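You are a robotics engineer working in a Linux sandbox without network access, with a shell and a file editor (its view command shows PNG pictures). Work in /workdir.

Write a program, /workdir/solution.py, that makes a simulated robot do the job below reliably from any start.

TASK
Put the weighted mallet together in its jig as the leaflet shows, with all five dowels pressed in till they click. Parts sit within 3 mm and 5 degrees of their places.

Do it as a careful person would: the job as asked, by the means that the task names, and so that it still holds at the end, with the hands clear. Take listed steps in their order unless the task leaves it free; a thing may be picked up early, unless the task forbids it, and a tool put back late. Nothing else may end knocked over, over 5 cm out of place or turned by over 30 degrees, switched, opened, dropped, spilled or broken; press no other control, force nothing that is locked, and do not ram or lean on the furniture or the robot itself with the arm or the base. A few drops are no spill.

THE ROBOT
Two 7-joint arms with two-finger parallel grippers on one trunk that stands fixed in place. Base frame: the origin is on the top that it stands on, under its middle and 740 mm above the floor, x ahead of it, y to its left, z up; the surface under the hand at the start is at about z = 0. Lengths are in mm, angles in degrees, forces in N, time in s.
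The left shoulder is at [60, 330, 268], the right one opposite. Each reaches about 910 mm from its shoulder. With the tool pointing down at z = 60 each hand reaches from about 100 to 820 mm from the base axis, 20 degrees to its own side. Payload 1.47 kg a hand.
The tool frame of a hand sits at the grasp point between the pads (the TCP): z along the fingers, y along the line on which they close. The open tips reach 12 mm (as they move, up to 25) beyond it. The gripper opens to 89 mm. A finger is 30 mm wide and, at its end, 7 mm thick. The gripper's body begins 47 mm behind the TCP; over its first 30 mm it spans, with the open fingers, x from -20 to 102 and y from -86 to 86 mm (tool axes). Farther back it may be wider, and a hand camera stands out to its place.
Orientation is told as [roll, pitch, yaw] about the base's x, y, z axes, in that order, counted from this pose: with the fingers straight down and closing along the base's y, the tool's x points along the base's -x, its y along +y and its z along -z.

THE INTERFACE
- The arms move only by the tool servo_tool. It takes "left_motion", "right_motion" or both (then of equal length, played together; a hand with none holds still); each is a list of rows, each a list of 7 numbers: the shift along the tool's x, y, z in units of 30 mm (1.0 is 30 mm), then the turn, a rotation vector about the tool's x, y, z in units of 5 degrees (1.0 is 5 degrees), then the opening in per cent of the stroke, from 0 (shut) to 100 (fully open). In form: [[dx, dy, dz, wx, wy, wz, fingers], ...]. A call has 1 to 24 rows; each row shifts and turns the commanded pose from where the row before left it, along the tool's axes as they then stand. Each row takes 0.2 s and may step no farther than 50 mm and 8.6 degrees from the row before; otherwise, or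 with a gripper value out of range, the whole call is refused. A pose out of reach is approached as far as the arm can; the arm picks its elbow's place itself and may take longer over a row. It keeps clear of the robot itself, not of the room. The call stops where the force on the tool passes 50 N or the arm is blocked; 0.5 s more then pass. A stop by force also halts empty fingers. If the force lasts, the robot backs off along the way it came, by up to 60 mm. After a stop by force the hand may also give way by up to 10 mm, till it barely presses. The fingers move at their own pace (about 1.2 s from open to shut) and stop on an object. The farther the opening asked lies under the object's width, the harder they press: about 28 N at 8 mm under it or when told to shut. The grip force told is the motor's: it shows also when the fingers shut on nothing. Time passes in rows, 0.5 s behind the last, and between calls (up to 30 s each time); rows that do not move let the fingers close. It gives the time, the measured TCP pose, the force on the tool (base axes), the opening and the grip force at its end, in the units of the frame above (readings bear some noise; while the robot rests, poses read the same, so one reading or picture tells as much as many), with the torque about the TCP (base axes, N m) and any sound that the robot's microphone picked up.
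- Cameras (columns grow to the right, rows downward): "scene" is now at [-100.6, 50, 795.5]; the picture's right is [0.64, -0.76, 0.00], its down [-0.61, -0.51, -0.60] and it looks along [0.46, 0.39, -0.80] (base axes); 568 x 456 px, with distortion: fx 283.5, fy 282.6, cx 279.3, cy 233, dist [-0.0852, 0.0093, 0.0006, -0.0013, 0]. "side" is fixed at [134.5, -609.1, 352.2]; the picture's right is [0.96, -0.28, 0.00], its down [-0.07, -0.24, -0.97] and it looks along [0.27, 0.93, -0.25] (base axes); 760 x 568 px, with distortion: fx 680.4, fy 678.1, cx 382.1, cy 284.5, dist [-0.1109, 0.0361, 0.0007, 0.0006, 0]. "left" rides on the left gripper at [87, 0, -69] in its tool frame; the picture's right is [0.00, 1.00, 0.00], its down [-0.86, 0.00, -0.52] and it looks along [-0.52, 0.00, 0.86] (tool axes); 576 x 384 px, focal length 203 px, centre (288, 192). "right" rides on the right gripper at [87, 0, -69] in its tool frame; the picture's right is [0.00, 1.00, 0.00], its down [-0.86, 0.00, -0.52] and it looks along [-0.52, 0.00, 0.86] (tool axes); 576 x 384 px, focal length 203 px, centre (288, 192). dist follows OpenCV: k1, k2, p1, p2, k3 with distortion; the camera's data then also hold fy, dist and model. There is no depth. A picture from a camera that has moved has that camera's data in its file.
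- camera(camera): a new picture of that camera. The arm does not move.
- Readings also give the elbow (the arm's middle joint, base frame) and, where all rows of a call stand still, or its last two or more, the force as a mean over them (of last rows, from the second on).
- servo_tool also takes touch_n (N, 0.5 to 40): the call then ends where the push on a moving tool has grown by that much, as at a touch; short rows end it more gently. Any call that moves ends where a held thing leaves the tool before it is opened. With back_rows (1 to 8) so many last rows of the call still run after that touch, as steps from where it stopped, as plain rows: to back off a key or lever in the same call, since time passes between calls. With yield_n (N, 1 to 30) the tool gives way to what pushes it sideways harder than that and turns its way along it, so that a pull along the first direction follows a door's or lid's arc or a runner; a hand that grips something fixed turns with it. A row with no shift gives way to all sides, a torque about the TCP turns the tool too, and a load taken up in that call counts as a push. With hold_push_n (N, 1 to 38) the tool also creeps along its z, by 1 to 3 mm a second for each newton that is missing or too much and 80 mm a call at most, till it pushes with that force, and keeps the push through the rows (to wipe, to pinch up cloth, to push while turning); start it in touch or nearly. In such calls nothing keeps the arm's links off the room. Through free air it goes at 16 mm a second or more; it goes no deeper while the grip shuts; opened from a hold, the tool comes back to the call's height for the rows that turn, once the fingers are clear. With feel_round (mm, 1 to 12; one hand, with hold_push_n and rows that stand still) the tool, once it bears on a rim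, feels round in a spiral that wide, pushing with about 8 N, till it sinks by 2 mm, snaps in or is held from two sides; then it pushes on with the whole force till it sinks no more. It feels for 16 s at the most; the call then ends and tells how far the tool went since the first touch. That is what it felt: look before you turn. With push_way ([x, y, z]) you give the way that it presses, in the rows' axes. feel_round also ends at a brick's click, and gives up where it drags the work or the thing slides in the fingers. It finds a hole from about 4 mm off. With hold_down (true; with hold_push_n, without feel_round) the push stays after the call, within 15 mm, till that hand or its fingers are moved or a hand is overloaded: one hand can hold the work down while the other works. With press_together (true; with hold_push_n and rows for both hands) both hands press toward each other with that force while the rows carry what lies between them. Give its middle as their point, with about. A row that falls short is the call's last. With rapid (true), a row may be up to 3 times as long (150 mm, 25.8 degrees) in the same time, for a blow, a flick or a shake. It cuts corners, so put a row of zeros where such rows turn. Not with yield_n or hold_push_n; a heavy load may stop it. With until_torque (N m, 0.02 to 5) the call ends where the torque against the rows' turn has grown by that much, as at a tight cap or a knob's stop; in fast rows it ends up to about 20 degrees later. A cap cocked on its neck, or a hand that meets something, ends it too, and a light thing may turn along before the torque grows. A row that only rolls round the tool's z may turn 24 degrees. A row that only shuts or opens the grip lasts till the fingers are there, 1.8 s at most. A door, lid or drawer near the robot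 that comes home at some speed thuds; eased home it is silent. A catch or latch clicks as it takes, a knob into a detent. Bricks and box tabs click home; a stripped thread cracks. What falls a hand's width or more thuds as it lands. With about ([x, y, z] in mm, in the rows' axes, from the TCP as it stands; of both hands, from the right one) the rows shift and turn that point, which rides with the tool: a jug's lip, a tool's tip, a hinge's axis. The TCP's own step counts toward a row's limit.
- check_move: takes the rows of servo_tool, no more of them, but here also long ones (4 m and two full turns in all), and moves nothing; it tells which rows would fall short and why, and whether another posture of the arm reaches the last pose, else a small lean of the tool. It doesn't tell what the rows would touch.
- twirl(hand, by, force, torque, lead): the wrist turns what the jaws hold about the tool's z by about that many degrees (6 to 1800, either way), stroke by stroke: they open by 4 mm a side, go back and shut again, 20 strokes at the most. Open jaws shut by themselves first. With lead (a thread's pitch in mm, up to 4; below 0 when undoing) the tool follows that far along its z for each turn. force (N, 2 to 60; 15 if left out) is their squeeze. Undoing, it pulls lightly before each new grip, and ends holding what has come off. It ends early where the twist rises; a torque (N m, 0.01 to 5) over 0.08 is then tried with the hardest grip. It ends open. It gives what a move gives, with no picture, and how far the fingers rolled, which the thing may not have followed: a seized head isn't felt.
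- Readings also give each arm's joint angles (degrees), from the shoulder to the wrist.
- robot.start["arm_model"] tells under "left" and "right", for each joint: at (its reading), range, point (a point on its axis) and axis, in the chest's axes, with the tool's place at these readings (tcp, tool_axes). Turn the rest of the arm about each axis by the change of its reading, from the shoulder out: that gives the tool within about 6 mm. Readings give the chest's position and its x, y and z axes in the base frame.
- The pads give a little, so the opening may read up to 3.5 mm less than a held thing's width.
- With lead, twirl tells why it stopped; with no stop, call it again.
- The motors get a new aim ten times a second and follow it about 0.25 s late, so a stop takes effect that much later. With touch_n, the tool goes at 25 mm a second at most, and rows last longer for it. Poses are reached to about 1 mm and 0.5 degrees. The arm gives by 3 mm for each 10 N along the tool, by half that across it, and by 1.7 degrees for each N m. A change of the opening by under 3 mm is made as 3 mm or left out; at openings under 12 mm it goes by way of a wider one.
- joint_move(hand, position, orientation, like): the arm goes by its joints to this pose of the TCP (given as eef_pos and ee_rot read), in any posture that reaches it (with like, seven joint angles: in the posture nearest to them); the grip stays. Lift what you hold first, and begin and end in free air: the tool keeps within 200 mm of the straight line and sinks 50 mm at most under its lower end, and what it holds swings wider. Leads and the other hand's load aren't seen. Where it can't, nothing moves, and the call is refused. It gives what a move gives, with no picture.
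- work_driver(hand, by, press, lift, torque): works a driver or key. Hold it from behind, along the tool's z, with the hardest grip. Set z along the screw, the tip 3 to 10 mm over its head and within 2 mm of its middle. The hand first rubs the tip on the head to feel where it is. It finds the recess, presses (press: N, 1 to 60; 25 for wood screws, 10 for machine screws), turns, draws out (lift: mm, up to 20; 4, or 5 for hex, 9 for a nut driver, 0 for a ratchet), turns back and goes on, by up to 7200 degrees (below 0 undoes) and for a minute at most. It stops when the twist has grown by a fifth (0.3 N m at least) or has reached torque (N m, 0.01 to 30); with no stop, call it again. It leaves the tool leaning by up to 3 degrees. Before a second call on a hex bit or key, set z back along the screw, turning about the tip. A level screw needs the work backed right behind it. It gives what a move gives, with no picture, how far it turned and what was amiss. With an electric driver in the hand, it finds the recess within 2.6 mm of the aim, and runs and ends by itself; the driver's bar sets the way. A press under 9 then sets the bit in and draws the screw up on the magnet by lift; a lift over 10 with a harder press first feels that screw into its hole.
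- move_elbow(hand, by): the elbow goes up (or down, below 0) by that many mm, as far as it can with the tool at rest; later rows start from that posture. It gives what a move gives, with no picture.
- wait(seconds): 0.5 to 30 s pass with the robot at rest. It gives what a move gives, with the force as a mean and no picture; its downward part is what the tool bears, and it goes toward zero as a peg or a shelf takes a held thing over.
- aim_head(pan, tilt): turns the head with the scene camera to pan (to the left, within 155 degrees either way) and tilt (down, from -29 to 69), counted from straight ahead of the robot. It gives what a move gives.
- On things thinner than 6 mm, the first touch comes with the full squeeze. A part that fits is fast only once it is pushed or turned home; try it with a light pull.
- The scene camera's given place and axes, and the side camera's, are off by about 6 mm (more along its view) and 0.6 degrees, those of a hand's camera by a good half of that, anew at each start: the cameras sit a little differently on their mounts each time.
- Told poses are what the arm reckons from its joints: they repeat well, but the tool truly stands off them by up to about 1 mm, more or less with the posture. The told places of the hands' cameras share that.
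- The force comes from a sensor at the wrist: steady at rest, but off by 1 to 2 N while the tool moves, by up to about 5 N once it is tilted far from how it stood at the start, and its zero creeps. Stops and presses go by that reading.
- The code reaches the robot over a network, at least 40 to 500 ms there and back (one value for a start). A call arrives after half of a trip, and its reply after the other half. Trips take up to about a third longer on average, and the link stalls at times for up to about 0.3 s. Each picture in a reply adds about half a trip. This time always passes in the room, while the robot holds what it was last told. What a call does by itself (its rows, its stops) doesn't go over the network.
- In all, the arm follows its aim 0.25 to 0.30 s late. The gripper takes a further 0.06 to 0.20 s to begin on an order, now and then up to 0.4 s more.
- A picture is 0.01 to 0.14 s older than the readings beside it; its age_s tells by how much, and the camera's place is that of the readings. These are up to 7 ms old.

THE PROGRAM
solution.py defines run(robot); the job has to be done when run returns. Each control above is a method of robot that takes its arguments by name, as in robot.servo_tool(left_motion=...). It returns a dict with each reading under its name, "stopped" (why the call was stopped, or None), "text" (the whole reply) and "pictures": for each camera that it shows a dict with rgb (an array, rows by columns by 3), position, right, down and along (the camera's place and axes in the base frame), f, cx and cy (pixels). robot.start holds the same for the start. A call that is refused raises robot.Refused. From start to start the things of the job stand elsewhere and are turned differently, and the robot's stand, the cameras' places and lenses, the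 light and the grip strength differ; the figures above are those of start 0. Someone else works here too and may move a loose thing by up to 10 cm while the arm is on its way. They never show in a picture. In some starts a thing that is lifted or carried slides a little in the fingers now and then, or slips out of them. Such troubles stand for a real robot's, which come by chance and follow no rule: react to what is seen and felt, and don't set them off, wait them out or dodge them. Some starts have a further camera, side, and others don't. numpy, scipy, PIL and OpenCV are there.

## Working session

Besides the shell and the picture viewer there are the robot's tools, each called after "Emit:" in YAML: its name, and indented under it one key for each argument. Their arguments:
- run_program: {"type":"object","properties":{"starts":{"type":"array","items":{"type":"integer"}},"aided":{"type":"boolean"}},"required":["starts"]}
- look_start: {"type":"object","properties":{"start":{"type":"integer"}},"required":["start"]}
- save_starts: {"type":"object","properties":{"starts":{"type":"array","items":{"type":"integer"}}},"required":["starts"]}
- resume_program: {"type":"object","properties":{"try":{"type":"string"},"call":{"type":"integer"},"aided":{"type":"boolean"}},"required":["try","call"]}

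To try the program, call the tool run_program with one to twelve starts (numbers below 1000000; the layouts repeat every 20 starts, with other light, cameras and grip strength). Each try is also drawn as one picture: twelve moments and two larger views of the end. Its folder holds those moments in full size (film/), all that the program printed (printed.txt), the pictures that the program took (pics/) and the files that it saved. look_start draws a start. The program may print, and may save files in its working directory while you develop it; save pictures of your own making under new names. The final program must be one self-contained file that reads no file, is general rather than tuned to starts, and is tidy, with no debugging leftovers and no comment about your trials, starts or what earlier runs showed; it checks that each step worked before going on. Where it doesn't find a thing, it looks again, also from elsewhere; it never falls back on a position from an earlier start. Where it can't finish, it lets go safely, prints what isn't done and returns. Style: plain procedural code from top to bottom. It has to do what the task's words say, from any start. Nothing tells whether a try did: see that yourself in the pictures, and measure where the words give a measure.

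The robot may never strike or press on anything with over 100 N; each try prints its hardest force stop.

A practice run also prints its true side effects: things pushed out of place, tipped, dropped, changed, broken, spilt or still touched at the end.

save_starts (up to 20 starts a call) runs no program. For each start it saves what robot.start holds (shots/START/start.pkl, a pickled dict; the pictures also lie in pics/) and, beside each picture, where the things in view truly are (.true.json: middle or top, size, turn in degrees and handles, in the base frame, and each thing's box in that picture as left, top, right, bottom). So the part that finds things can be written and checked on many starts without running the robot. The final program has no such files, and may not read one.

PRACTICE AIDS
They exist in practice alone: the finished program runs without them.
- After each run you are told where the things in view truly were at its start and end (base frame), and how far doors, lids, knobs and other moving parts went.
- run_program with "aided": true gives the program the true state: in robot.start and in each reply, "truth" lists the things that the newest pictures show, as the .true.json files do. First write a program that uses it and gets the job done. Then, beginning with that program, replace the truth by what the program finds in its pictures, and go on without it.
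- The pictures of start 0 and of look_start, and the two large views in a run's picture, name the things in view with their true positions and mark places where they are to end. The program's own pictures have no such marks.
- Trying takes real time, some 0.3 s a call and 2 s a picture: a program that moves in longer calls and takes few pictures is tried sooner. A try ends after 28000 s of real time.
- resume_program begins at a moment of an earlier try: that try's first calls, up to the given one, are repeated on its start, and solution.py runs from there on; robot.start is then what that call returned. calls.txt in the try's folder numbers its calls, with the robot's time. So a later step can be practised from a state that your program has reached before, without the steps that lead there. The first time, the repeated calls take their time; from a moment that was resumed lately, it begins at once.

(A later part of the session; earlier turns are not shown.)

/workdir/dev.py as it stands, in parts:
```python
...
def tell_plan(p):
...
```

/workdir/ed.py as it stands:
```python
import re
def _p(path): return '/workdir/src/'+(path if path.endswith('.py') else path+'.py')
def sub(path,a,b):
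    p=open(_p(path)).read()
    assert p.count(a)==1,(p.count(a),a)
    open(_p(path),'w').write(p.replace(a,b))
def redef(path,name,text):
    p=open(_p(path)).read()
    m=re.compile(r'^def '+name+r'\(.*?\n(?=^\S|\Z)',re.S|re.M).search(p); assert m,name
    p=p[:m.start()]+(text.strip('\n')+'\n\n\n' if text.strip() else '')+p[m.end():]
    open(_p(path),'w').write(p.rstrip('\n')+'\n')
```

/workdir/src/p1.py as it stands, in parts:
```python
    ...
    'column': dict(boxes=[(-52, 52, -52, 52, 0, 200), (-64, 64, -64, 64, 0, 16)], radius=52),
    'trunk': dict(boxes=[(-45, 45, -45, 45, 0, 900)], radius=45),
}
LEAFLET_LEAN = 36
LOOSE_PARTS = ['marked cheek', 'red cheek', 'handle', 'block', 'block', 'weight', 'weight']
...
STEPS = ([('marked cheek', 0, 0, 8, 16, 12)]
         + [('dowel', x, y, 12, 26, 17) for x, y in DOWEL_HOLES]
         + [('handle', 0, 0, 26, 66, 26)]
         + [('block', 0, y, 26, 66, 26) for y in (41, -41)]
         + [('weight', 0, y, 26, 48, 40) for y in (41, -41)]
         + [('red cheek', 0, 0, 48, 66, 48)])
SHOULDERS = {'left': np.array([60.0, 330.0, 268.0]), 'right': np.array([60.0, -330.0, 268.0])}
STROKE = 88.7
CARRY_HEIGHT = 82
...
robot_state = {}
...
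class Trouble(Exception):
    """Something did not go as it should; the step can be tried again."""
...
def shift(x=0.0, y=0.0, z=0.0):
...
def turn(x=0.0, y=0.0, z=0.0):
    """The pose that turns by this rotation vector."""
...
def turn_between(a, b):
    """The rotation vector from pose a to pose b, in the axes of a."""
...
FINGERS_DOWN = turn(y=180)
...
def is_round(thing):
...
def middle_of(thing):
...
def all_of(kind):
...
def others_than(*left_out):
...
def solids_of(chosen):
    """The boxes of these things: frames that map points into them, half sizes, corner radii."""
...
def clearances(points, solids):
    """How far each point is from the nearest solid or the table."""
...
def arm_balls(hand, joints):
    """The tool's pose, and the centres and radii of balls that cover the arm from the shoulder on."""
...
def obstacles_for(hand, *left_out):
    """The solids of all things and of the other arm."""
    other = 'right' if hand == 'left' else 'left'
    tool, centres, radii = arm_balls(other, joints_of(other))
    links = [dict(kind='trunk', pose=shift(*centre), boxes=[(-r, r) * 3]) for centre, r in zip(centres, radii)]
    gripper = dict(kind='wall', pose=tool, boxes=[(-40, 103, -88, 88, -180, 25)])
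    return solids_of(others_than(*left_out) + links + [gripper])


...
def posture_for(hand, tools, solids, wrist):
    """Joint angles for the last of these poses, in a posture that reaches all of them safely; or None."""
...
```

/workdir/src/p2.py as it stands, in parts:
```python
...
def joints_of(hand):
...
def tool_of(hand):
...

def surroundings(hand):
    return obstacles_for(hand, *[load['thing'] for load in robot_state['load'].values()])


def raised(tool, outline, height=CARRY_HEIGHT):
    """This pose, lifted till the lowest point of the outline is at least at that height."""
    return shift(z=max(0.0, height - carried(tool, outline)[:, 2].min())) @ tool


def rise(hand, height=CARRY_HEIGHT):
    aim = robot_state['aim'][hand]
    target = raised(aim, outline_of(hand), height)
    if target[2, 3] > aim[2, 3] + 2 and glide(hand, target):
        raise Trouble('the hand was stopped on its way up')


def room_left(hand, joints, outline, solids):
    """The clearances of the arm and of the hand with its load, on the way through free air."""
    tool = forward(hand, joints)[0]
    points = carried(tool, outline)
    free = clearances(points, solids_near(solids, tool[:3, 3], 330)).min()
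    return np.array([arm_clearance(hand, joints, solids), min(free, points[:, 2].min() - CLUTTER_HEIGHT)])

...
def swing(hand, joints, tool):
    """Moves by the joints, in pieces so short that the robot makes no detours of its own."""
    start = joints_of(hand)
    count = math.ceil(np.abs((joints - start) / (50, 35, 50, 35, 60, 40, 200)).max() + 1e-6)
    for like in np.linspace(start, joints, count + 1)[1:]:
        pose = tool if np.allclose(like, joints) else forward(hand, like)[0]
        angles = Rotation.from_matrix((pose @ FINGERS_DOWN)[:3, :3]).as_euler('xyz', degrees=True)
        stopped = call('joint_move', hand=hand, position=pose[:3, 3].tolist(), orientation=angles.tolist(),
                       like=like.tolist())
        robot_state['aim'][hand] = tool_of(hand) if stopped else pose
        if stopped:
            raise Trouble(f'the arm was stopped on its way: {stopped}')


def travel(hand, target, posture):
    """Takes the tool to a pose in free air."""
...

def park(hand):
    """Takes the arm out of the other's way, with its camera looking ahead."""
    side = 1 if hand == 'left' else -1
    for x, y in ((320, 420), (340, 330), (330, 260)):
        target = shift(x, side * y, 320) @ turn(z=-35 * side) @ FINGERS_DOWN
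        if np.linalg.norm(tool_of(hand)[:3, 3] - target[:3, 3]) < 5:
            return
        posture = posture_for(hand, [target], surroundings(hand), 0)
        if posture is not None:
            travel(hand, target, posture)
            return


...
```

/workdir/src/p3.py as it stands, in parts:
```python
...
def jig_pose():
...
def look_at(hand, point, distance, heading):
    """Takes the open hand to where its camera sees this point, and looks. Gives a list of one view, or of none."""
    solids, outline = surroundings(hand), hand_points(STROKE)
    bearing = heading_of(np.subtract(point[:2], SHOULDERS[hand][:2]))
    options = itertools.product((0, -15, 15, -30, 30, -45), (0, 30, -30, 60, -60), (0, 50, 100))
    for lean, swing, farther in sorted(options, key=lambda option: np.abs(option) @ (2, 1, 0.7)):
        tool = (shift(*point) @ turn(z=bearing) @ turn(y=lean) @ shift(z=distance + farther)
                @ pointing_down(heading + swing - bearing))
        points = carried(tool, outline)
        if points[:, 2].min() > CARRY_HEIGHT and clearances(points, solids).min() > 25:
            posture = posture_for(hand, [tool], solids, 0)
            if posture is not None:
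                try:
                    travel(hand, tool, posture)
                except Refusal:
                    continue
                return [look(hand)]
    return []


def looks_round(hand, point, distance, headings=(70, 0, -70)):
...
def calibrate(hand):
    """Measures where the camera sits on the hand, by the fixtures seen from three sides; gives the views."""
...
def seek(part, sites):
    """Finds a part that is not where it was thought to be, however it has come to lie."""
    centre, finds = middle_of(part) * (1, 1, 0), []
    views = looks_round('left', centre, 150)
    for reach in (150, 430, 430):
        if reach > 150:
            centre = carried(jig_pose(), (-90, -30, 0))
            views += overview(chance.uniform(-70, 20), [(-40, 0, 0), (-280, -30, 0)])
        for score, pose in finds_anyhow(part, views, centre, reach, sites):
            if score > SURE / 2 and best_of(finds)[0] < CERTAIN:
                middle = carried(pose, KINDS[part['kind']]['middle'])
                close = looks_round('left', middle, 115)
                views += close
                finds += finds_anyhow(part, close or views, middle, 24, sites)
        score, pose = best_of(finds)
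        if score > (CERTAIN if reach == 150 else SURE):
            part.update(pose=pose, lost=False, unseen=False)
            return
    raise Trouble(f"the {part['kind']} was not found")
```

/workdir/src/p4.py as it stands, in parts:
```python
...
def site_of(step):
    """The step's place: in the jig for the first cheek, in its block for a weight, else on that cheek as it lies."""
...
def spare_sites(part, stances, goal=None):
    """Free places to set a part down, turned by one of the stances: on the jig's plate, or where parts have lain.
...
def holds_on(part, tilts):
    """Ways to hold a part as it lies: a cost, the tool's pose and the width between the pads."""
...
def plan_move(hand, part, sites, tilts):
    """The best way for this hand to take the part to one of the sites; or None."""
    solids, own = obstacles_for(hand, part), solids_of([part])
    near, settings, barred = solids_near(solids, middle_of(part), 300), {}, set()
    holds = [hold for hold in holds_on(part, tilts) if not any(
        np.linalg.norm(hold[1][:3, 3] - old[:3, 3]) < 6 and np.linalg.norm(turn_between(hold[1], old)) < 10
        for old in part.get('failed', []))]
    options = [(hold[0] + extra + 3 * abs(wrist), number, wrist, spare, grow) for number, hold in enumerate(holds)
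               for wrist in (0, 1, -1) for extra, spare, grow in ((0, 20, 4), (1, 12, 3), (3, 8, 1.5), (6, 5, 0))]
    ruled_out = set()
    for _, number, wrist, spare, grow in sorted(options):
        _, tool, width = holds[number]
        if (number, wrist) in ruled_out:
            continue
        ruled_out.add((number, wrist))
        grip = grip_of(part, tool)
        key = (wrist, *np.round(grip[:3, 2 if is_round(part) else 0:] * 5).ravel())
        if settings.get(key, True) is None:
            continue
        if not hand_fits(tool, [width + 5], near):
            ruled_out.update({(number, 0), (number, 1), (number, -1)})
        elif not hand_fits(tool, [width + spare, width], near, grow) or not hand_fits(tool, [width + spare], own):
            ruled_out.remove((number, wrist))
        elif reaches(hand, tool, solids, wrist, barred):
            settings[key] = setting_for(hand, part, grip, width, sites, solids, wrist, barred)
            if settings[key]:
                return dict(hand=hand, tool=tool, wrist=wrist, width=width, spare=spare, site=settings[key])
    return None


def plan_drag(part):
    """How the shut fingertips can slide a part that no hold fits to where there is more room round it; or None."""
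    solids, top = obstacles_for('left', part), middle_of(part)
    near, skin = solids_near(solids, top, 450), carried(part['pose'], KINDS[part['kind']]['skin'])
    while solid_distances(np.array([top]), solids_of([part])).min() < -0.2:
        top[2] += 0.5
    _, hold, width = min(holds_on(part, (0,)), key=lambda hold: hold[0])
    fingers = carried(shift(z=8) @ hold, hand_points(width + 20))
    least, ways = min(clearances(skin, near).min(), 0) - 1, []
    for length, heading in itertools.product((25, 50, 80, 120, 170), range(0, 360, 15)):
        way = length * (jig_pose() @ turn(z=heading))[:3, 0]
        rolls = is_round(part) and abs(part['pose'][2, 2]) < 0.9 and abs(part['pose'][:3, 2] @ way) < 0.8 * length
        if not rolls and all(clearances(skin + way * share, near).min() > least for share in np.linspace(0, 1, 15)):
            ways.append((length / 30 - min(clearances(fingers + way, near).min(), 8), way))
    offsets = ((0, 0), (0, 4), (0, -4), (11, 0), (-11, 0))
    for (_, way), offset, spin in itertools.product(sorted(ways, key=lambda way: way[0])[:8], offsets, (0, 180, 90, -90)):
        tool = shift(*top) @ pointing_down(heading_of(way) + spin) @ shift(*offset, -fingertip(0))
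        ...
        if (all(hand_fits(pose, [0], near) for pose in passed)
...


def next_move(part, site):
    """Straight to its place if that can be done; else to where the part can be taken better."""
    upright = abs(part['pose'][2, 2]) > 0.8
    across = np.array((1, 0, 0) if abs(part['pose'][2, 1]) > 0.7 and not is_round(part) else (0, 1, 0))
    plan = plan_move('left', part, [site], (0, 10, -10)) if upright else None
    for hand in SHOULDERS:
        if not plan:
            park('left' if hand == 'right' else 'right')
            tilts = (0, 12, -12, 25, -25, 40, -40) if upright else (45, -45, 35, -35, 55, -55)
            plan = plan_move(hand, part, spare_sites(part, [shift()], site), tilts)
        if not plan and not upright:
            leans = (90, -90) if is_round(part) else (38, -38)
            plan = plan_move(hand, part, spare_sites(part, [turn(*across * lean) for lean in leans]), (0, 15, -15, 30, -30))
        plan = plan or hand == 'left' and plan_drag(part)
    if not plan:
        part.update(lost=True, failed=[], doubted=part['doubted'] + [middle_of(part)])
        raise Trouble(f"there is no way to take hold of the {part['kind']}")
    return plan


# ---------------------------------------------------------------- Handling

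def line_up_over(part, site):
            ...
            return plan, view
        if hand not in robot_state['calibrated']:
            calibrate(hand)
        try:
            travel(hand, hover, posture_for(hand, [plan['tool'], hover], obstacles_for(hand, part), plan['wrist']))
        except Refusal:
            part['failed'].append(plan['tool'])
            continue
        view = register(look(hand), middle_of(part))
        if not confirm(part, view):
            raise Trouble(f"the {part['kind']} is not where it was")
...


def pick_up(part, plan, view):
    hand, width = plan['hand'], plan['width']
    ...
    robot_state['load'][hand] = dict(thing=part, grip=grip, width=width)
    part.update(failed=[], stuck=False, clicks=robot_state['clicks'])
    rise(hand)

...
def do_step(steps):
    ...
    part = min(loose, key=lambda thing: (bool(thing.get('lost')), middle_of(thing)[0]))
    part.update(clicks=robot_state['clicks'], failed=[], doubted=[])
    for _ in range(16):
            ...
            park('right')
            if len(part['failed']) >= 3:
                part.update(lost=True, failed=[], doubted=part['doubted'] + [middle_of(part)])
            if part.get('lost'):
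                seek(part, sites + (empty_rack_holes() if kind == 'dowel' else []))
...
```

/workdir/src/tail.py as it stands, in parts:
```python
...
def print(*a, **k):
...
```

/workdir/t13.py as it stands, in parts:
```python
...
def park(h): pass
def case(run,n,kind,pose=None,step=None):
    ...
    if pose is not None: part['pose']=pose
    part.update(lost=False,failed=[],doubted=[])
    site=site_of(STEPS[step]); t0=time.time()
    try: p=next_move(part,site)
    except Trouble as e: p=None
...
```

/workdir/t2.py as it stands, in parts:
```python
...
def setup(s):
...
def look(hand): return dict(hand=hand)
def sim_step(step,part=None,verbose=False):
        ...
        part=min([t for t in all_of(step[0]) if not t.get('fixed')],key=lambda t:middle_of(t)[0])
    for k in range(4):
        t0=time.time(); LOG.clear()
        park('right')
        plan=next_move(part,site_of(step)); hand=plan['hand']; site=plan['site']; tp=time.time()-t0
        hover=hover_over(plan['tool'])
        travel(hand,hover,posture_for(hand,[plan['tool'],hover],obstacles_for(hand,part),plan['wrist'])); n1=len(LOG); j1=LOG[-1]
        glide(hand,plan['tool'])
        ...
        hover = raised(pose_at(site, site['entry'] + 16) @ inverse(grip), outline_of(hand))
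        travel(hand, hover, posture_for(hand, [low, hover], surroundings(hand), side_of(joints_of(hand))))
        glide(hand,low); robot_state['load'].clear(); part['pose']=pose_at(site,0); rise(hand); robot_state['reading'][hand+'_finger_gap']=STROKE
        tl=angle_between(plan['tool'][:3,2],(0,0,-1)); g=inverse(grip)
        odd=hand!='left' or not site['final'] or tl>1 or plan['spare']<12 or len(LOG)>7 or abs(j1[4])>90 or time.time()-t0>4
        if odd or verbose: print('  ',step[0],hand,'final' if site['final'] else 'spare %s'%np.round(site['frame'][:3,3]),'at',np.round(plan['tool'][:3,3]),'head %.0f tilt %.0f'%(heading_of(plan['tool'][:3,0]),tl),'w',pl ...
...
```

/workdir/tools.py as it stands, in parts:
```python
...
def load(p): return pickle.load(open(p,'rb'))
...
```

View /workdir/v/a.png

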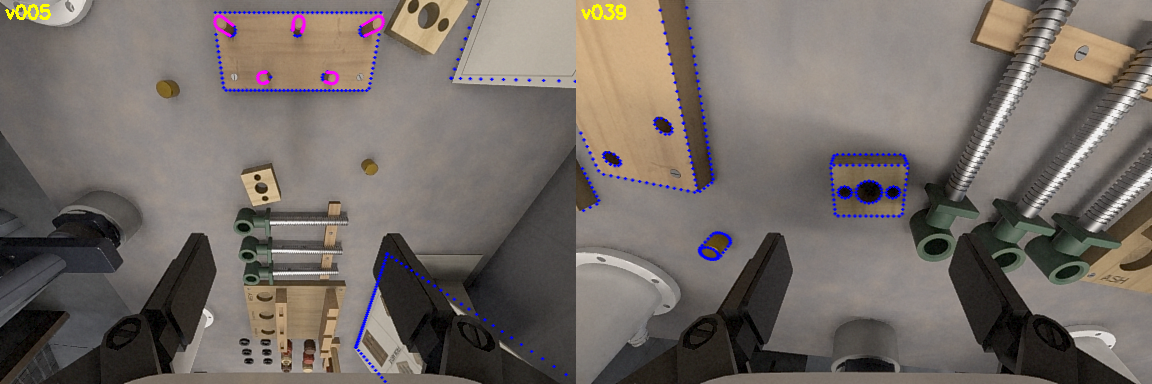

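```bash
cd /workdir; cat > e5.py <<'EOF'
from ed import *
sub('p1','''    """The solids of all things and of the other arm."""''','''    """The solids of all things and of the other arm, with the wide berth that the robot gives it."""''')
sub('p1','''    links = [dict(kind='trunk', pose=shift(*centre), boxes=[(-r, r) * 3]) for centre, r in zip(centres, radii)]
''','''    links = [dict(kind='link', pose=shift(*centre), boxes=[(-r - 52, r + 52, -r - 52, r + 52, -r - 25, r + 25)])
             for centre, r in zip(centres, radii)]
''')
sub('p1',"""    'trunk': dict(boxes=[(-45, 45, -45, 45, 0, 900)], radius=45),
""","""    'trunk': dict(boxes=[(-45, 45, -45, 45, 0, 900)], radius=45),
    'link': dict(radius=95),
""")
sub('p2',"(50, 35, 50, 35, 60, 40, 200)","(50, 35, 50, 35, 60, 40, 120)")
sub('p3','''    options = itertools.product((0, -15, 15, -30, 30, -45), (0, 30, -30, 60, -60), (0, 50, 100))
''','''    options, refusals = itertools.product((0, -15, 15, -30, 30, -45), (0, 30, -30, 60, -60), (0, 50, 100)), 0
''')
sub('p3','''        if points[:, 2].min() > CARRY_HEIGHT and clearances(points, solids).min() > 25:
''','''        if refusals < 3 and points[:, 2].min() > CARRY_HEIGHT and clearances(points, solids).min() > 25:
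''')
sub('p3','''                    travel(hand, tool, posture)
                except Refusal:
                    continue
                return [look(hand)]
''','''                    travel(hand, tool, posture)
                    return [look(hand)]
                except Refusal:
                    refusals += 1
''')
sub('p3','''    views = looks_round('left', centre, 150)
''','''    views = looks_round('left', centre, 150) or [look('left')]
''')
sub('p4','''    holds = [hold for hold in holds_on(part, tilts) if not any(
        np.linalg.norm(hold[1][:3, 3] - old[:3, 3]) < 6 and np.linalg.norm(turn_between(hold[1], old)) < 10
        for old in part.get('failed', []))]
''','''    holds = [hold for hold in holds_on(part, tilts) if not any(
        np.linalg.norm(hold[1][:3, 3] - old[:3, 3]) < 7 and abs(hold[1][:3, 1] @ old[:3, 1]) > 0.9
        for old in part.get('failed', []))]
''')
sub('p4',"((0, 20, 4), (1, 12, 3), (3, 8, 1.5), (6, 5, 0))","((0, 12, 6), (1, 11, 3), (3, 8, 1.5), (6, 5, 0))")
redef('p4','next_move','''
def next_move(part, site):
    """Straight to its place if that can be done; else to where the part can be taken better."""
    upright = abs(part['pose'][2, 2]) > 0.8
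    across = np.array((1, 0, 0) if abs(part['pose'][2, 1]) > 0.7 and not is_round(part) else (0, 1, 0))
    hands = [hand for hand in SHOULDERS if part['refused'].count(hand) < 2]
    plan = plan_move('left', part, [site], (0, 10, -10)) if upright and 'left' in hands else None
    for hand in hands:
        if not plan:
            park('left' if hand == 'right' else 'right')
            tilts = (0, 12, -12, 25, -25, 40, -40) if upright else (45, -45, 35, -35, 55, -55)
            plan = plan_move(hand, part, spare_sites(part, [shift()], site), tilts)
        if not plan and not upright:
            leans = (90, -90) if is_round(part) else (38, -38)
            plan = plan_move(hand, part, spare_sites(part, [turn(*across * lean) for lean in leans]), (0, 15, -15, 30, -30))
    plan = plan or plan_drag(part)
    if not plan:
        part.update(lost=True, failed=[], refused=[], doubted=part['doubted'] + [middle_of(part)])
        raise Trouble(f"there is no way to take hold of the {part['kind']}")
    return plan
''')
sub('p4','''        if hand not in robot_state['calibrated']:
            calibrate(hand)
        try:
''','''        park('left' if hand == 'right' else 'right')
        if hand not in robot_state['calibrated']:
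            calibrate(hand)
        try:
''')
sub('p4','''            part['failed'].append(plan['tool'])
            continue
''','''            part['failed'].append(plan['tool'])
            part['refused'].append(hand)
            continue
''')
sub('p4','''def pick_up(part, plan, view):''','''def note_miss(part, plan):
    """Keeps a hold from being tried again; after every third miss the part is looked for anew."""
    part['failed'].append(plan['tool'])
    if len(part['failed']) % 3 == 0:
        part.update(lost=True, doubted=part['doubted'] + [middle_of(part)])


def pick_up(part, plan, view):''')
sub('p4','''        part['failed'].append(plan['tool'])
        raise Trouble(f"the fingers met''','''        note_miss(part, plan)
        raise Trouble(f"the fingers met''')
sub('p4','''        part['failed'].append(plan['tool'])
        raise Trouble(f"the fingers did not''','''        note_miss(part, plan)
        raise Trouble(f"the fingers did not''')
sub('p4',"part.update(failed=[], stuck=False,","part.update(failed=[], refused=[], stuck=False,")
sub('p4',"failed=[], doubted=[])","failed=[], refused=[], doubted=[])")
sub('p4','''            if len(part['failed']) >= 3:
                part.update(lost=True, failed=[], doubted=part['doubted'] + [middle_of(part)])
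''','')
EOF
python e5.py; sed -i "s/    for k in range(4):/    part.update(failed=[],refused=[],doubted=[])\n    for k in range(4):/; s/plan\['spare'\]<12/plan['spare']<11/" t2.py; sed -i 's/failed=\[\],doubted/failed=[],refused=[],doubted/' t13.py
(python t2.py 5 13 3 4 6 7 > /tmp/a.txt & python t2.py 18 16 14 15 17 10 > /tmp/b.txt; wait); cat /tmp/a.txt /tmp/b.txt | grep -v 'park\|left final' | cut -c1-260
```

```text
layout 5
   views 7 12
   block left spare [330. 242.   0.] at [  98. -185.   34.] head 70 tilt 25 w 48.0 spare 12 tcp in part [-3.3  0.  34.1] put head -0 ways 4 3 [94, 28, -25, 106, -132, -36, -72] [44, 30, -40, 115, -158, -70, 171] t 14.9 19.6
layout 13
   views 7 12
   weight left spare [305.  46.  16.] at [ 170. -255.   35.] head 15 tilt 25 w 20 spare 12 tcp in part [ 4.2  0.5 35.1] put head 7 ways 2 2 [39, 40, 40, 96, 1, 53, 87] [39, 5, 0, 130, 20, 64, 34] t 7.6 7.7
layout 3
   views 8 12
layout 4
   views 8 12
layout 6
   views 8 12
layout 7
   views 8 12
   GLIDE FAIL [-29. -34. -60. 177. -56.  36. -92.] [137. 528. 109.] [137. 528.  27.]
layout 18
   views 8 12
   weight left spare [355.  46.  16.] at [ 628. -206.   35.] head -15 tilt 25 w 20 spare 12 tcp in part [-4.1 -1.3 35.1] put head 18 ways 3 3 [46, 58, 0, 57, -18, 45, 42] [53, -5, 0, 146, -41, 38, 103] t 14.9 16.6
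layout 16
   views 8 12
layout 14
   views 8 13
layout 15
   views 7 13
layout 17
   views 8 12
layout 10
   views 8 12
   marked cheek left spare [355. 150.  16.] at [181. 458.  28.] head -44 tilt 25 w 58.0 spare 11 tcp in part [-0.  -2.6 28.5] put head -0 ways 5 3 [16, -3, -25, 155, 151, -48, 151] [-13, 46, 55, 100, 158, -73, -130] t 2.5 5.5
```

```bash
cd /workdir; cat > e6.py <<'EOF'
from ed import *
redef('p1','obstacles_for','''
def arm_bodies(hand, joints):
    """An arm as things for the other arm to keep clear of, with the wide berth that the robot asks for."""
    tool, centres, radii = arm_balls(hand, joints)
    links = [dict(kind='link', pose=shift(*centre), boxes=[(-r - 52, r + 52, -r - 52, r + 52, -r - 25, r + 25)])
             for centre, r in zip(centres, radii)]
    return links + [dict(kind='wall', pose=tool, boxes=[(-40, 103, -88, 88, -180, 25)])]
''')
sub('p1',"STROKE = 88.7","OTHER = {'left': 'right', 'right': 'left'}\nSTROKE = 88.7")
redef('p2','surroundings','''
def surroundings(hand):
    """The solids of all that is not held, and of the other arm."""
    held = [load['thing'] for load in robot_state['load'].values()]
    return solids_of(others_than(*held) + arm_bodies(OTHER[hand], joints_of(OTHER[hand])))


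def parking_for(hand):
    """A pose and a posture that are out of the other arm's way."""
    side = 1 if hand == 'left' else -1
    for x, y in ((320, 420), (340, 330), (330, 260)):
        target = shift(x, side * y, 320) @ turn(z=-35 * side) @ FINGERS_DOWN
        posture = posture_for(hand, [target], solids_of(others_than()), 0)
        if posture is not None:
            return target, posture
    return tool_of(hand), joints_of(hand)


def obstacles_for(hand, part):
    """The solids of all but this part, and of the other arm once it is parked."""
    return solids_of(others_than(part) + arm_bodies(OTHER[hand], parking_for(OTHER[hand])[1]))
''')
redef('p2','park','''
def park(hand):
    target, posture = parking_for(hand)
    if np.linalg.norm(tool_of(hand)[:3, 3] - target[:3, 3]) > 5:
        travel(hand, target, posture)
''')
sub('p4',"            park('left' if hand == 'right' else 'right')\n            tilts","            tilts")
sub('p4',"park('left' if hand == 'right' else 'right')","park(OTHER[hand])")
sub('p4',"""    least, ways = min(clearances(skin, near).min(), 0) - 1, []
""","""    least, ways = min(clearances(skin, near).min(), 0) - 1, []
""")
EOF
python e6.py; sed -i "s/plan=next_move(part,site_of(step)); hand=plan\['hand'\];/plan=next_move(part,site_of(step)); hand=plan['hand']; park(OTHER[hand]);/" t2.py
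cat > t17.py <<'EOF'
import sys
exec(open('/workdir/t2.py').read().split("if __name__")[0])
for s in (5,13,18,16,4):
    setup(s); park('right'); print('layout',s,parking_for('left')[0][:3,3],parking_for('left')[1].round())
    for t in all_of('block')+all_of('weight'):
        t.update(failed=[],refused=['left']*2,doubted=[])
        if middle_of(t)[1]<-100:
            try:
                t0=time.time(); p=next_move(t,site_of(STEPS[7]) if t['kind']=='block' else dict(site_of(STEPS[1]),spins=[0],frame=jig_pose()@shift(0,0,60))); print('  ',t['kind'],middle_of(t).round(),tell_plan(p),'%.1f'%(time.time()-t0))
            except Trouble as e: print('  ',t['kind'],middle_of(t).round(),e); t['lost']=False
EOF
python t17.py
```

```text
layout 5 [320. 420. 320.] [-19. -40.   0. 136.  -0.  84. 126.]
   block [  97. -188.   11.] there is no way to take hold of the block
   block [ 538. -185.   11.] left wrist 0 at [ 530. -177.   46.] head 135 tilt 0 DRAG [-18. -18.   0.] 75.6
   weight [ 437. -109.   10.] right wrist 0 at [ 437. -109.   31.] head -15 tilt 0 w 20+12 to [305. 100.  16.] release 0 stance 0 0.5
layout 13 [340. 330. 320.] [ -0. -39.   0. 136.   0.  84. 145.]
   block [ 417. -209.   11.] left wrist 0 at [ 417. -209.   46.] head -0 tilt 0 DRAG [25.  0.  0.] 90.0
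   weight [ 166. -256.   10.] right wrist 0 at [ 170. -256.   35.] head 0 tilt 25 w 20+12 to [305. 100.  16.] release 0 stance 0 5.1
   weight [ 512. -186.   10.] right wrist 0 at [ 512. -186.   31.] head 0 tilt 0 w 20+12 to [305. 100.  16.] release 0 stance 0 0.5
layout 18 [320. 420. 320.] [-19. -40.   0. 136.  -0.  84. 126.]
   block [ 155. -202.   11.] right wrist -1 at [ 155. -202.   30.] head -36 tilt 0 w 48.0+12 to [355. 100.  16.] release 0 stance 0 34.8
   block [ 457. -201.   11.] right wrist 0 at [ 457. -201.   30.] head -18 tilt 0 w 48.0+12 to [355. 100.  16.] release 0 stance 0 34.6
   weight [ 210. -118.   10.] right wrist 0 at [ 210. -118.   31.] head 0 tilt 0 w 20+12 to [355. 100.  16.] release 0 stance 0 0.5
   weight [ 632. -207.   10.] right wrist 0 at [ 632. -207.   31.] head 0 tilt 0 w 20+12 to [355. 100.  16.] release 0 stance 0 0.5
layout 16 [320. 420. 320.] [-19. -40.   0. 136.   0.  84. 126.]
   block [ 189. -235.   11.] there is no way to take hold of the block
   weight [ 435. -130.   10.] right wrist 0 at [ 435. -130.   31.] head 0 tilt 0 w 20+12 to [355. 150.  16.] release 0 stance 0 0.5
layout 4 [320. 420. 320.] [-19. -40.   0. 136.   0.  84. 126.]
   block [ 520. -141.   11.] right wrist 0 at [ 520. -141.   30.] head -24 tilt 0 w 48.0+12 to [355. 150.  16.] release 0 stance 0 0.7
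```

```bash
cd /workdir; ls; wc -l src/*; cat mk.sh; cat t17.py
```

```text
P0.pkl
__pycache__
armshape.py
ba.py
ba2.py
ba3.py
bak
base.py
col.py
dev.py
e1.py
e2.py
e3.py
e4.py
e5.py
e6.py
ed.py
ex1.py
ex2.py
ex3.py
ex4.py
kin0.py
lay.py
mk.sh
nominal.py
pics
pq.sh
pr.sh
runs
sh.py
shots
show.sh
solution.py
src
start0
starts.txt
t1.py
t10.py
t11.py
t12.py
t13.py
t14.py
t15.py
t16.py
t17.py
t2.py
t3.py
t4.py
t5.py
t6.py
t7.py
t8.py
t9.py
tools.py
v
  392 src/p1.py
  470 src/p2.py
  265 src/p3.py
  499 src/p4.py
  107 src/tail.py
   31 src/x_drop.py
   40 src/x_flip.py
    1 src/x_loud.py
 1805 total
#!/bin/sh
# mk.sh [extra files]: dev build;  mk.sh final: clean build
cd /workdir
if [ "$1" = final ]; then cat src/p1.py src/p2.py src/p3.py src/p4.py > solution.py; else cat src/p1.py src/p2.py src/p3.py src/p4.py src/tail.py "$@" > solution.py; fi
python -m py_compile solution.py && wc -l solution.py
import sys
exec(open('/workdir/t2.py').read().split("if __name__")[0])
for s in (5,13,18,16,4):
    setup(s); park('right'); print('layout',s,parking_for('left')[0][:3,3],parking_for('left')[1].round())
    for t in all_of('block')+all_of('weight'):
        t.update(failed=[],refused=['left']*2,doubted=[])
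        if middle_of(t)[1]<-100:
            try:
                t0=time.time(); p=next_move(t,site_of(STEPS[7]) if t['kind']=='block' else dict(site_of(STEPS[1]),spins=[0],frame=jig_pose()@shift(0,0,60))); print('  ',t['kind'],middle_of(t).round(),tell_plan(p),'%.1f'%(time.time()-t0))
            except Trouble as e: print('  ',t['kind'],middle_of(t).round(),e); t['lost']=False
```

```bash
cd /workdir; cat src/p1.py
```

```text
"""Puts the weighted mallet together in its jig.

The left hand assembles; the right hand only fetches what the left cannot reach. Parts are
found and measured by fitting their edges in the pictures of the hand cameras.
Poses are 4x4 matrices in the base frame, lengths are in mm and angles in degrees.
"""
import itertools
import math

import cv2
import numpy as np
from scipy import fft, ndimage
from scipy.sparse.csgraph import dijkstra
from scipy.spatial import ConvexHull
from scipy.spatial.transform import Rotation

# ---------------------------------------------------------------- The kit and the room

DOWEL_HOLES = [(-19.5, 41), (-19.5, -41), (0, 0), (19.5, 41), (19.5, -41)]
RACK_HOLES = [(-72, 22), (-36, -22), (0, 22), (36, -22), (72, 22)]
CHEEK = dict(boxes=[(-29, 29, -65, 65, 0, 18)], holes=[(x, y, 5.2) for x, y in DOWEL_HOLES], period=180)

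# A thing's frame lies in its underside and is turned as the thing sits in the jig.
# boxes: x0, x1, y0, y1, z0, z1; holes: x, y, radius, in the top of the first box;
# pocket: half its width and length, and its floor; period: the turn that leaves the thing the same;
# turns: how a fixture may stand; hold: the x at which it is best held;
# hue: log(red / green) and log(green / blue) against the table's, and their spreads.
KINDS = {
    'jig': dict(boxes=[(-225, 48, -85, 85, 0, 16), (-210, -185, -17.5, 17.5, 16, 26),
                       (-210, -185, 17.5, 40, 16, 32), (-210, -185, -40, -17.5, 16, 32)],
                holes=[(x, y, 3.7) for x in (-213, 39) for y in (-75, 75)], pocket=(30, 66, 8),
                turns=(-15, 15), hue=(0.14, 0.29, 0.08, 0.1)),
    'rack': dict(boxes=[(-88, 88, -36, 36, 0, 20)], holes=[(x, y, 5.5) for x, y in RACK_HOLES],
                 turns=(-15, 15), hue=(0.18, 0.29, 0.08, 0.1)),
    'marked cheek': dict(CHEEK, hue=(0.25, 0.18, 0.1, 0.08)),
    'red cheek': dict(CHEEK, hue=(0.66, 0.2, 0.18, 0.12)),
    'handle': dict(boxes=[(-35.5, 35.5, -16, 16, 0, 22), (-224, -35.5, -16, 16, 0, 22)], holes=[(0, 0, 5.5)],
                   bevels=[0, 5], period=360, hold=-88, hue=(0.11, 0.27, 0.08, 0.1)),
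    'block': dict(boxes=[(-29, 29, -24, 24, 0, 22)], holes=[(-19.5, 0, 5.5), (0, 0, 10.5), (19.5, 0, 5.5)],
                  period=180, hue=(0.11, 0.28, 0.08, 0.1)),
    'weight': dict(boxes=[(-10, 10, -10, 10, 0, 21)], radius=10, chamfer=1.5, holes=[(0, 0, 8.7)],
                   hue=(0.24, 1.03, 0.13, 0.35)),
    'dowel': dict(boxes=[(-5, 5, -5, 5, 0, 54)], radius=5, chamfer=1.5, hue=(0.24, 0.36, 0.09, 0.11)),
    'leaflet': dict(boxes=[(0, 150, -215, 215, 0, 330)]),
    'wall': dict(boxes=[(-1500, 1500, 0, 300, -100, 1500)]),
    'column': dict(boxes=[(-52, 52, -52, 52, 0, 200), (-64, 64, -64, 64, 0, 16)], radius=52),
    'trunk': dict(boxes=[(-45, 45, -45, 45, 0, 900)], radius=45),
    'link': dict(radius=95),
}
LEAFLET_LEAN = 36
LOOSE_PARTS = ['marked cheek', 'red cheek', 'handle', 'block', 'block', 'weight', 'weight']

# The leaflet's steps: the part, its x and y in the jig, and the heights of its underside
# when seated, where it first meets the work, and where the fingers let it go.
STEPS = ([('marked cheek', 0, 0, 8, 16, 12)]
         + [('dowel', x, y, 12, 26, 17) for x, y in DOWEL_HOLES]
         + [('handle', 0, 0, 26, 66, 26)]
         + [('block', 0, y, 26, 66, 26) for y in (41, -41)]
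         + [('weight', 0, y, 26, 48, 40) for y in (41, -41)]
         + [('red cheek', 0, 0, 48, 66, 48)])

SHOULDERS = {'left': np.array([60.0, 330.0, 268.0]), 'right': np.array([60.0, -330.0, 268.0])}
OTHER = {'left': 'right', 'right': 'left'}
STROKE = 88.7
CARRY_HEIGHT = 82
CLUTTER_HEIGHT = 45
SURE = 0.3
CERTAIN = 0.45

robot_state = {}
things = []
chance = np.random.default_rng(0)


class Trouble(Exception):
    """Something did not go as it should; the step can be tried again."""


class Refusal(Trouble):
    """A move cannot be made; nothing has gone wrong by it."""


# ---------------------------------------------------------------- Geometry

def shift(x=0.0, y=0.0, z=0.0):
    pose = np.eye(4)
    pose[:3, 3] = x, y, z
    return pose


def turn(x=0.0, y=0.0, z=0.0):
    """The pose that turns by this rotation vector."""
    pose = np.eye(4)
    pose[:3, :3] = cv2.Rodrigues(np.radians([x, y, z]))[0]
    return pose


def inverse(pose):
    back = np.eye(4)
    back[:3, :3] = pose[:3, :3].T
    back[:3, 3] = -pose[:3, 3] @ pose[:3, :3]
    return back


def carried(pose, points):
    return np.asarray(points, float) @ pose[:3, :3].T + pose[:3, 3]


def unit(vectors):
    return vectors / (np.linalg.norm(vectors, axis=-1, keepdims=True) + 1e-12)


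def angle_between(a, b):
    return math.degrees(math.acos(np.clip(unit(np.asarray(a, float)) @ unit(np.asarray(b, float)), -1, 1)))


def turn_between(a, b):
    """The rotation vector from pose a to pose b, in the axes of a."""
    return Rotation.from_matrix(a[:3, :3].T @ b[:3, :3]).as_rotvec(degrees=True)


def tilt_of(pose):
    return angle_between(pose[:3, 2], (0, 0, 1))


def heading_of(vector):
    return math.degrees(math.atan2(vector[1], vector[0]))


FINGERS_DOWN = turn(y=180)


def pointing_down(heading):
    """The fingers straight down, with the camera on the side of this heading."""
    return turn(z=heading + 180) @ FINGERS_DOWN


def box_corners(box):
    return np.array(list(itertools.product(box[0:2], box[2:4], box[4:6])), float)


def box_skin(box, spacing):
    """Points all over the faces of a box."""
    ticks = [np.linspace(a, b, max(2, math.ceil((b - a) / spacing) + 1)) for a, b in zip(box[0::2], box[1::2])]
    points = np.array(list(itertools.product(*ticks)))
    return points[(np.isclose(points, box[0::2]) | np.isclose(points, box[1::2])).any(1)]


def is_round(thing):
    return 'radius' in KINDS[thing['kind']]


def body_corners(kind):
    """The corners of each convex body of a kind."""
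    spec = KINDS[kind]
    if 'radius' in spec:
        radius, chamfer, height = spec['radius'], spec['chamfer'], spec['boxes'][0][5]
        rings = [(radius - chamfer, 0), (radius, chamfer), (radius, height - chamfer), (radius - chamfer, height)]
        angles = np.radians(np.arange(0, 360, 18))
        return [np.array([(r * math.cos(a), r * math.sin(a), z) for r, z in rings for a in angles])]
    bodies = []
    for box, bevel in itertools.zip_longest(spec['boxes'], spec.get('bevels', []), fillvalue=0):
        narrow = np.add(box, (0, 0, bevel, -bevel, 0, 0))
        low = np.add(box, (0, 0, 0, 0, bevel, -bevel))
        bodies.append(np.unique(np.vstack([box_corners(narrow), box_corners(low)]), axis=0))
    return bodies


def edge_samples(a, b, normal_a, normal_b):
    count = max(1, round(np.linalg.norm(b - a) / 5))
    return [np.r_[a + (b - a) * (i + 0.5) / count, unit(b - a), normal_a, normal_b] for i in range(count)]


def model_edges(kind):
    """Rows of points on a kind's edges: place, direction, and the normals of the two faces."""
    spec, rows = KINDS[kind], []
    for corners in body_corners(kind):
        hull = ConvexHull(corners)
        normals = hull.equations[:, :3]
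        for i, neighbours in enumerate(hull.neighbors):
            for j in neighbours:
                if j > i and normals[i] @ normals[j] < 0.999:
                    a, b = corners[np.intersect1d(hull.simplices[i], hull.simplices[j])]
                    rows += edge_samples(a, b, normals[i], normals[j])
    top, up, down = spec['boxes'][0][5], (0, 0, 1), (0, 0, -1)
    for x, y, radius in spec.get('holes', []):
        for a in np.linspace(0, 2 * np.pi, 12 if radius < 8 else 20, endpoint=False):
            c, s = math.cos(a), math.sin(a)
            rows.append(np.r_[x + radius * c, y + radius * s, top, -s, c, 0, up, down])
    if 'pocket' in spec:
        x, y, _ = spec['pocket']
        rim = np.array([(x, y, top), (-x, y, top), (-x, -y, top), (x, -y, top)], float)
        for a, b in zip(rim, np.roll(rim, 1, axis=0)):
            rows += edge_samples(a, b, up, down)
    return np.array(rows)


def prepare_models():
    for kind, spec in KINDS.items():
        if 'hue' in spec:
            spec['edges'] = model_edges(kind)
            spec['corners'] = np.vstack(body_corners(kind))
            spec['middle'] = (spec['corners'].min(0) + spec['corners'].max(0)) / 2
            spec['skin'] = np.vstack([box_skin(box, 10) for box in spec['boxes']])
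            if 'radius' in spec:
                ring = [turn(z=a)[:2, 0] * spec['radius'] for a in range(0, 360, 45)]
                spec['skin'] = np.array([(x, y, z) for x, y in ring for z in np.linspace(0, spec['boxes'][0][5], 7)])


def resting_pose(kind, stance):
    """The pose of a thing that is turned by stance and rests with its middle over the origin."""
    pose = stance @ shift(*-KINDS[kind]['middle'])
    return shift(z=-carried(pose, KINDS[kind]['corners'])[:, 2].min()) @ pose


def middle_of(thing):
    return carried(thing['pose'], KINDS[thing['kind']]['middle'])


def foot_of(thing):
    return carried(thing['pose'], KINDS[thing['kind']]['corners'])[:, 2].min()


def all_of(kind):
    return [thing for thing in things if thing['kind'] == kind]


def others_than(*left_out):
    return [thing for thing in things if all(thing is not out for out in left_out) and not thing.get('lost')]


def hollow_boxes(spec):
    """The boxes of a kind, with its pocket left free."""
    if 'pocket' not in spec:
        return spec['boxes']
    (x0, x1, y0, y1, z0, z1), (x, y, floor) = spec['boxes'][0], spec['pocket']
    return [(x0, -x, y0, y1, z0, z1), (x, x1, y0, y1, z0, z1), (x0, x1, y0, -y, z0, z1), (x0, x1, y, y1, z0, z1),
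            (x0, x1, y0, y1, -20, floor)] + spec['boxes'][1:]


def solids_of(chosen):
    """The boxes of these things: frames that map points into them, half sizes, corner radii."""
    frames, halves, radii = [], [], []
    for thing in chosen:
        spec = KINDS[thing['kind']]
        for box in thing.get('boxes') or hollow_boxes(spec):
            low, high = np.array(box[0::2], float), np.array(box[1::2], float)
            frames.append(inverse(thing['pose'] @ shift(*(low + high) / 2)))
            halves.append((high - low) / 2)
            radii.append(spec.get('radius', 0.0))
    return np.reshape(frames, (-1, 4, 4)), np.reshape(halves, (-1, 3)), np.array(radii, float)


def corner_distance(a, b):
    """How far a point is outside a square corner, from how far it is beyond each of its sides."""
    return np.sqrt(np.maximum(a, 0) ** 2 + np.maximum(b, 0) ** 2) + np.minimum(np.maximum(a, b), 0)


def solid_distances(points, solids):
    """For each solid, the distances of the points from it."""
    frames, halves, radii = solids
    x, y, z = (np.abs(frames[:, :3, :3] @ points.T + frames[:, :3, 3:]) - halves[..., None]).transpose(1, 0, 2)
    sideways = corner_distance(x + radii[:, None], y + radii[:, None]) - radii[:, None]
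    return corner_distance(sideways, z)


def solids_near(solids, point, reach):
    near = solid_distances(np.array([point]), solids)[:, 0] < reach
    return tuple(part[near] for part in solids)


def clearances(points, solids):
    """How far each point is from the nearest solid or the table."""
    return np.vstack([solid_distances(points, solids), points[:, 2]]).min(0)


# ---------------------------------------------------------------- The shape and reach of the arms

def fingertip(gap):
    """How far the tips stand beyond the TCP at this opening."""
    return -29.9 + math.sqrt(55 ** 2 - ((gap - 17) / 2) ** 2)


def finger_boxes(gap, grow=0.0):
    """Pads, knuckles and links of both fingers, widened outward by grow."""
    tip, boxes = fingertip(gap), []
    for thickness, start, end in ((7.5, 0, 16), (13, 16, 37), (22, 37, 52), (42, 52, 110)):
        inner, outer = gap / 2, gap / 2 + thickness + grow
        for y0, y1 in ((inner, outer), (-outer, -inner)):
            boxes.append((-15 - grow, 15 + grow, y0, y1, tip - end, tip - start))
    return boxes


def hand_points(gap, grow=0.0):
    """Points all over the gripper and its camera, in the tool frame."""
    known, key = robot_state['hand points'], (round(gap), grow)
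    if key not in known:
        body = [(-24, 24, -56, 56, -80, -47), (-39, 39, -56, 56, -180, -80), (39, 103, -25, 25, -115, -66)]
        fingers = finger_boxes(gap, grow)
        known[key] = np.vstack([box_skin(box, 6) for box in fingers[:4]]
                               + [box_skin(box, 12) for box in fingers[4:6]]
                               + [box_skin(box, 22) for box in fingers[6:] + body])
    return known[key]


def forward(hand, joints):
    """The tool's pose at these joint angles, and a point and the axis of each joint."""
    model = robot_state['model'][hand]
    rotation, offset, points, axes = np.eye(3), np.array([0, 0, SHOULDERS[hand][2]]), [], []
    for point, axis, change in zip(model['point'], model['axis'], np.radians(joints - model['at'])):
        points.append(rotation @ point + offset)
        axes.append(rotation @ axis)
        rotation = rotation @ cv2.Rodrigues(axis * change)[0]
        offset = points[-1] - rotation @ point
    tool = shift(*(rotation @ model['tcp'] + offset))
    tool[:3, :3] = rotation @ model['tool_axes'].T
    return tool, np.array(points), np.array(axes)


def solve_joints(hand, tool, seed):
    """Joint angles near the seed that give this pose with the seed's third joint, or None."""
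    joints, free = np.array(seed, float), [0, 1, 3, 4, 5, 6]
    for _ in range(30):
        now, points, axes = forward(hand, joints)
        error = np.r_[(tool[:3, 3] - now[:3, 3]) / 300, cv2.Rodrigues(tool[:3, :3] @ now[:3, :3].T)[0][:, 0]]
        if np.abs(error).max() < 3e-4:
            joints = (joints + 180) % 360 - 180
            return joints if within_limits(hand, joints) else None
        jacobian = np.vstack([np.cross(axes, now[:3, 3] - points).T / 300, axes.T])[:, free]
        step = jacobian.T @ np.linalg.solve(jacobian @ jacobian.T + 1e-4 * np.eye(6), error)
        joints[free] += np.degrees(step) * min(1, 0.5 / np.abs(step).max())
    return None


def within_limits(hand, joints):
    """Whether the joints are in their ranges, with the upper arm well away from the trunk."""
    low, high = robot_state['model'][hand]['range'].T
    return np.all((joints > low + 2.5) & (joints < high - 2.5)) and abs(joints[0]) < 130 and joints[1] > -74


def arm_balls(hand, joints):
    """The tool's pose, and the centres and radii of balls that cover the arm from the shoulder on."""
    tool, points, axes = forward(hand, joints)
    shoulder, elbow, wrist = points[1] - 68 * axes[1], points[3] + 75 * axes[3], points[5]
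    centres = [points[1], shoulder, *np.linspace(shoulder, points[2], 4)[1:], points[3],
               *np.linspace(elbow, wrist, 5), wrist - 60 * axes[5], points[6], points[6] + 60 * tool[:3, 2]]
    return tool, np.array(centres), np.array([58] * 5 + [55] * 3 + [48] * 4 + [45] * 2)


def arm_bodies(hand, joints):
    """An arm as things for the other arm to keep clear of, with the wide berth that the robot asks for."""
    tool, centres, radii = arm_balls(hand, joints)
    links = [dict(kind='link', pose=shift(*centre), boxes=[(-r - 52, r + 52, -r - 52, r + 52, -r - 25, r + 25)])
             for centre, r in zip(centres, radii)]
    return links + [dict(kind='wall', pose=tool, boxes=[(-40, 103, -88, 88, -180, 25)])]


def arm_clearance(hand, joints, solids):
    """How far the arm is from the solids, and its wrist from its own shoulder."""
    _, centres, radii = arm_balls(hand, joints)
    own = np.linalg.norm(centres[:3, None] - centres[None, -4:], axis=2) - radii[:3, None] - radii[None, -4:]
    return min((clearances(centres[2:-1], solids) - radii[2:-1]).min(), own.min() + 15)


def side_of(joints):
    """Whether the wrist is upright (0) or turned over to one side (1 or -1). A held thing bars a change of that."""
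    return int(np.sign(joints[4])) if abs(joints[4]) > 90 else 0


def keeps_side(joints, wrist):
    return 98 < wrist * joints[4] < 168 if wrist else abs(joints[4]) < 82


def posture_for(hand, tools, solids, wrist):
    """Joint angles for the last of these poses, in a posture that reaches all of them safely; or None."""
    reach = max(np.linalg.norm(carried(tool, (0, 0, -247)) - SHOULDERS[hand]) for tool in tools)
    if reach > 700:
        return None
    side = -1 if hand == 'left' else 1
    bearing = heading_of(carried(tools[0], (0, 0, -247)) - SHOULDERS[hand])
    roll = side * (bearing - heading_of(tools[0][:3, 1]) - 90)
    for swivel in (25, -25, 0, 40, -40, 55, -55, 75, -75) if wrist else (0, 20, -20, 40, -40, 60, -60, 80, -80):
        joints = np.array([side * bearing - swivel, -10, swivel, 135, 0, 50, roll], float)
        if wrist:
            joints += (0, -10, 0, 20, 180, -90, 180)
        for tool in tools:
            joints = solve_joints(hand, tool, joints)
            if joints is None or not keeps_side(joints, wrist) or arm_clearance(hand, joints, solids) < 25:
                break
        else:
            return joints
    return None
```

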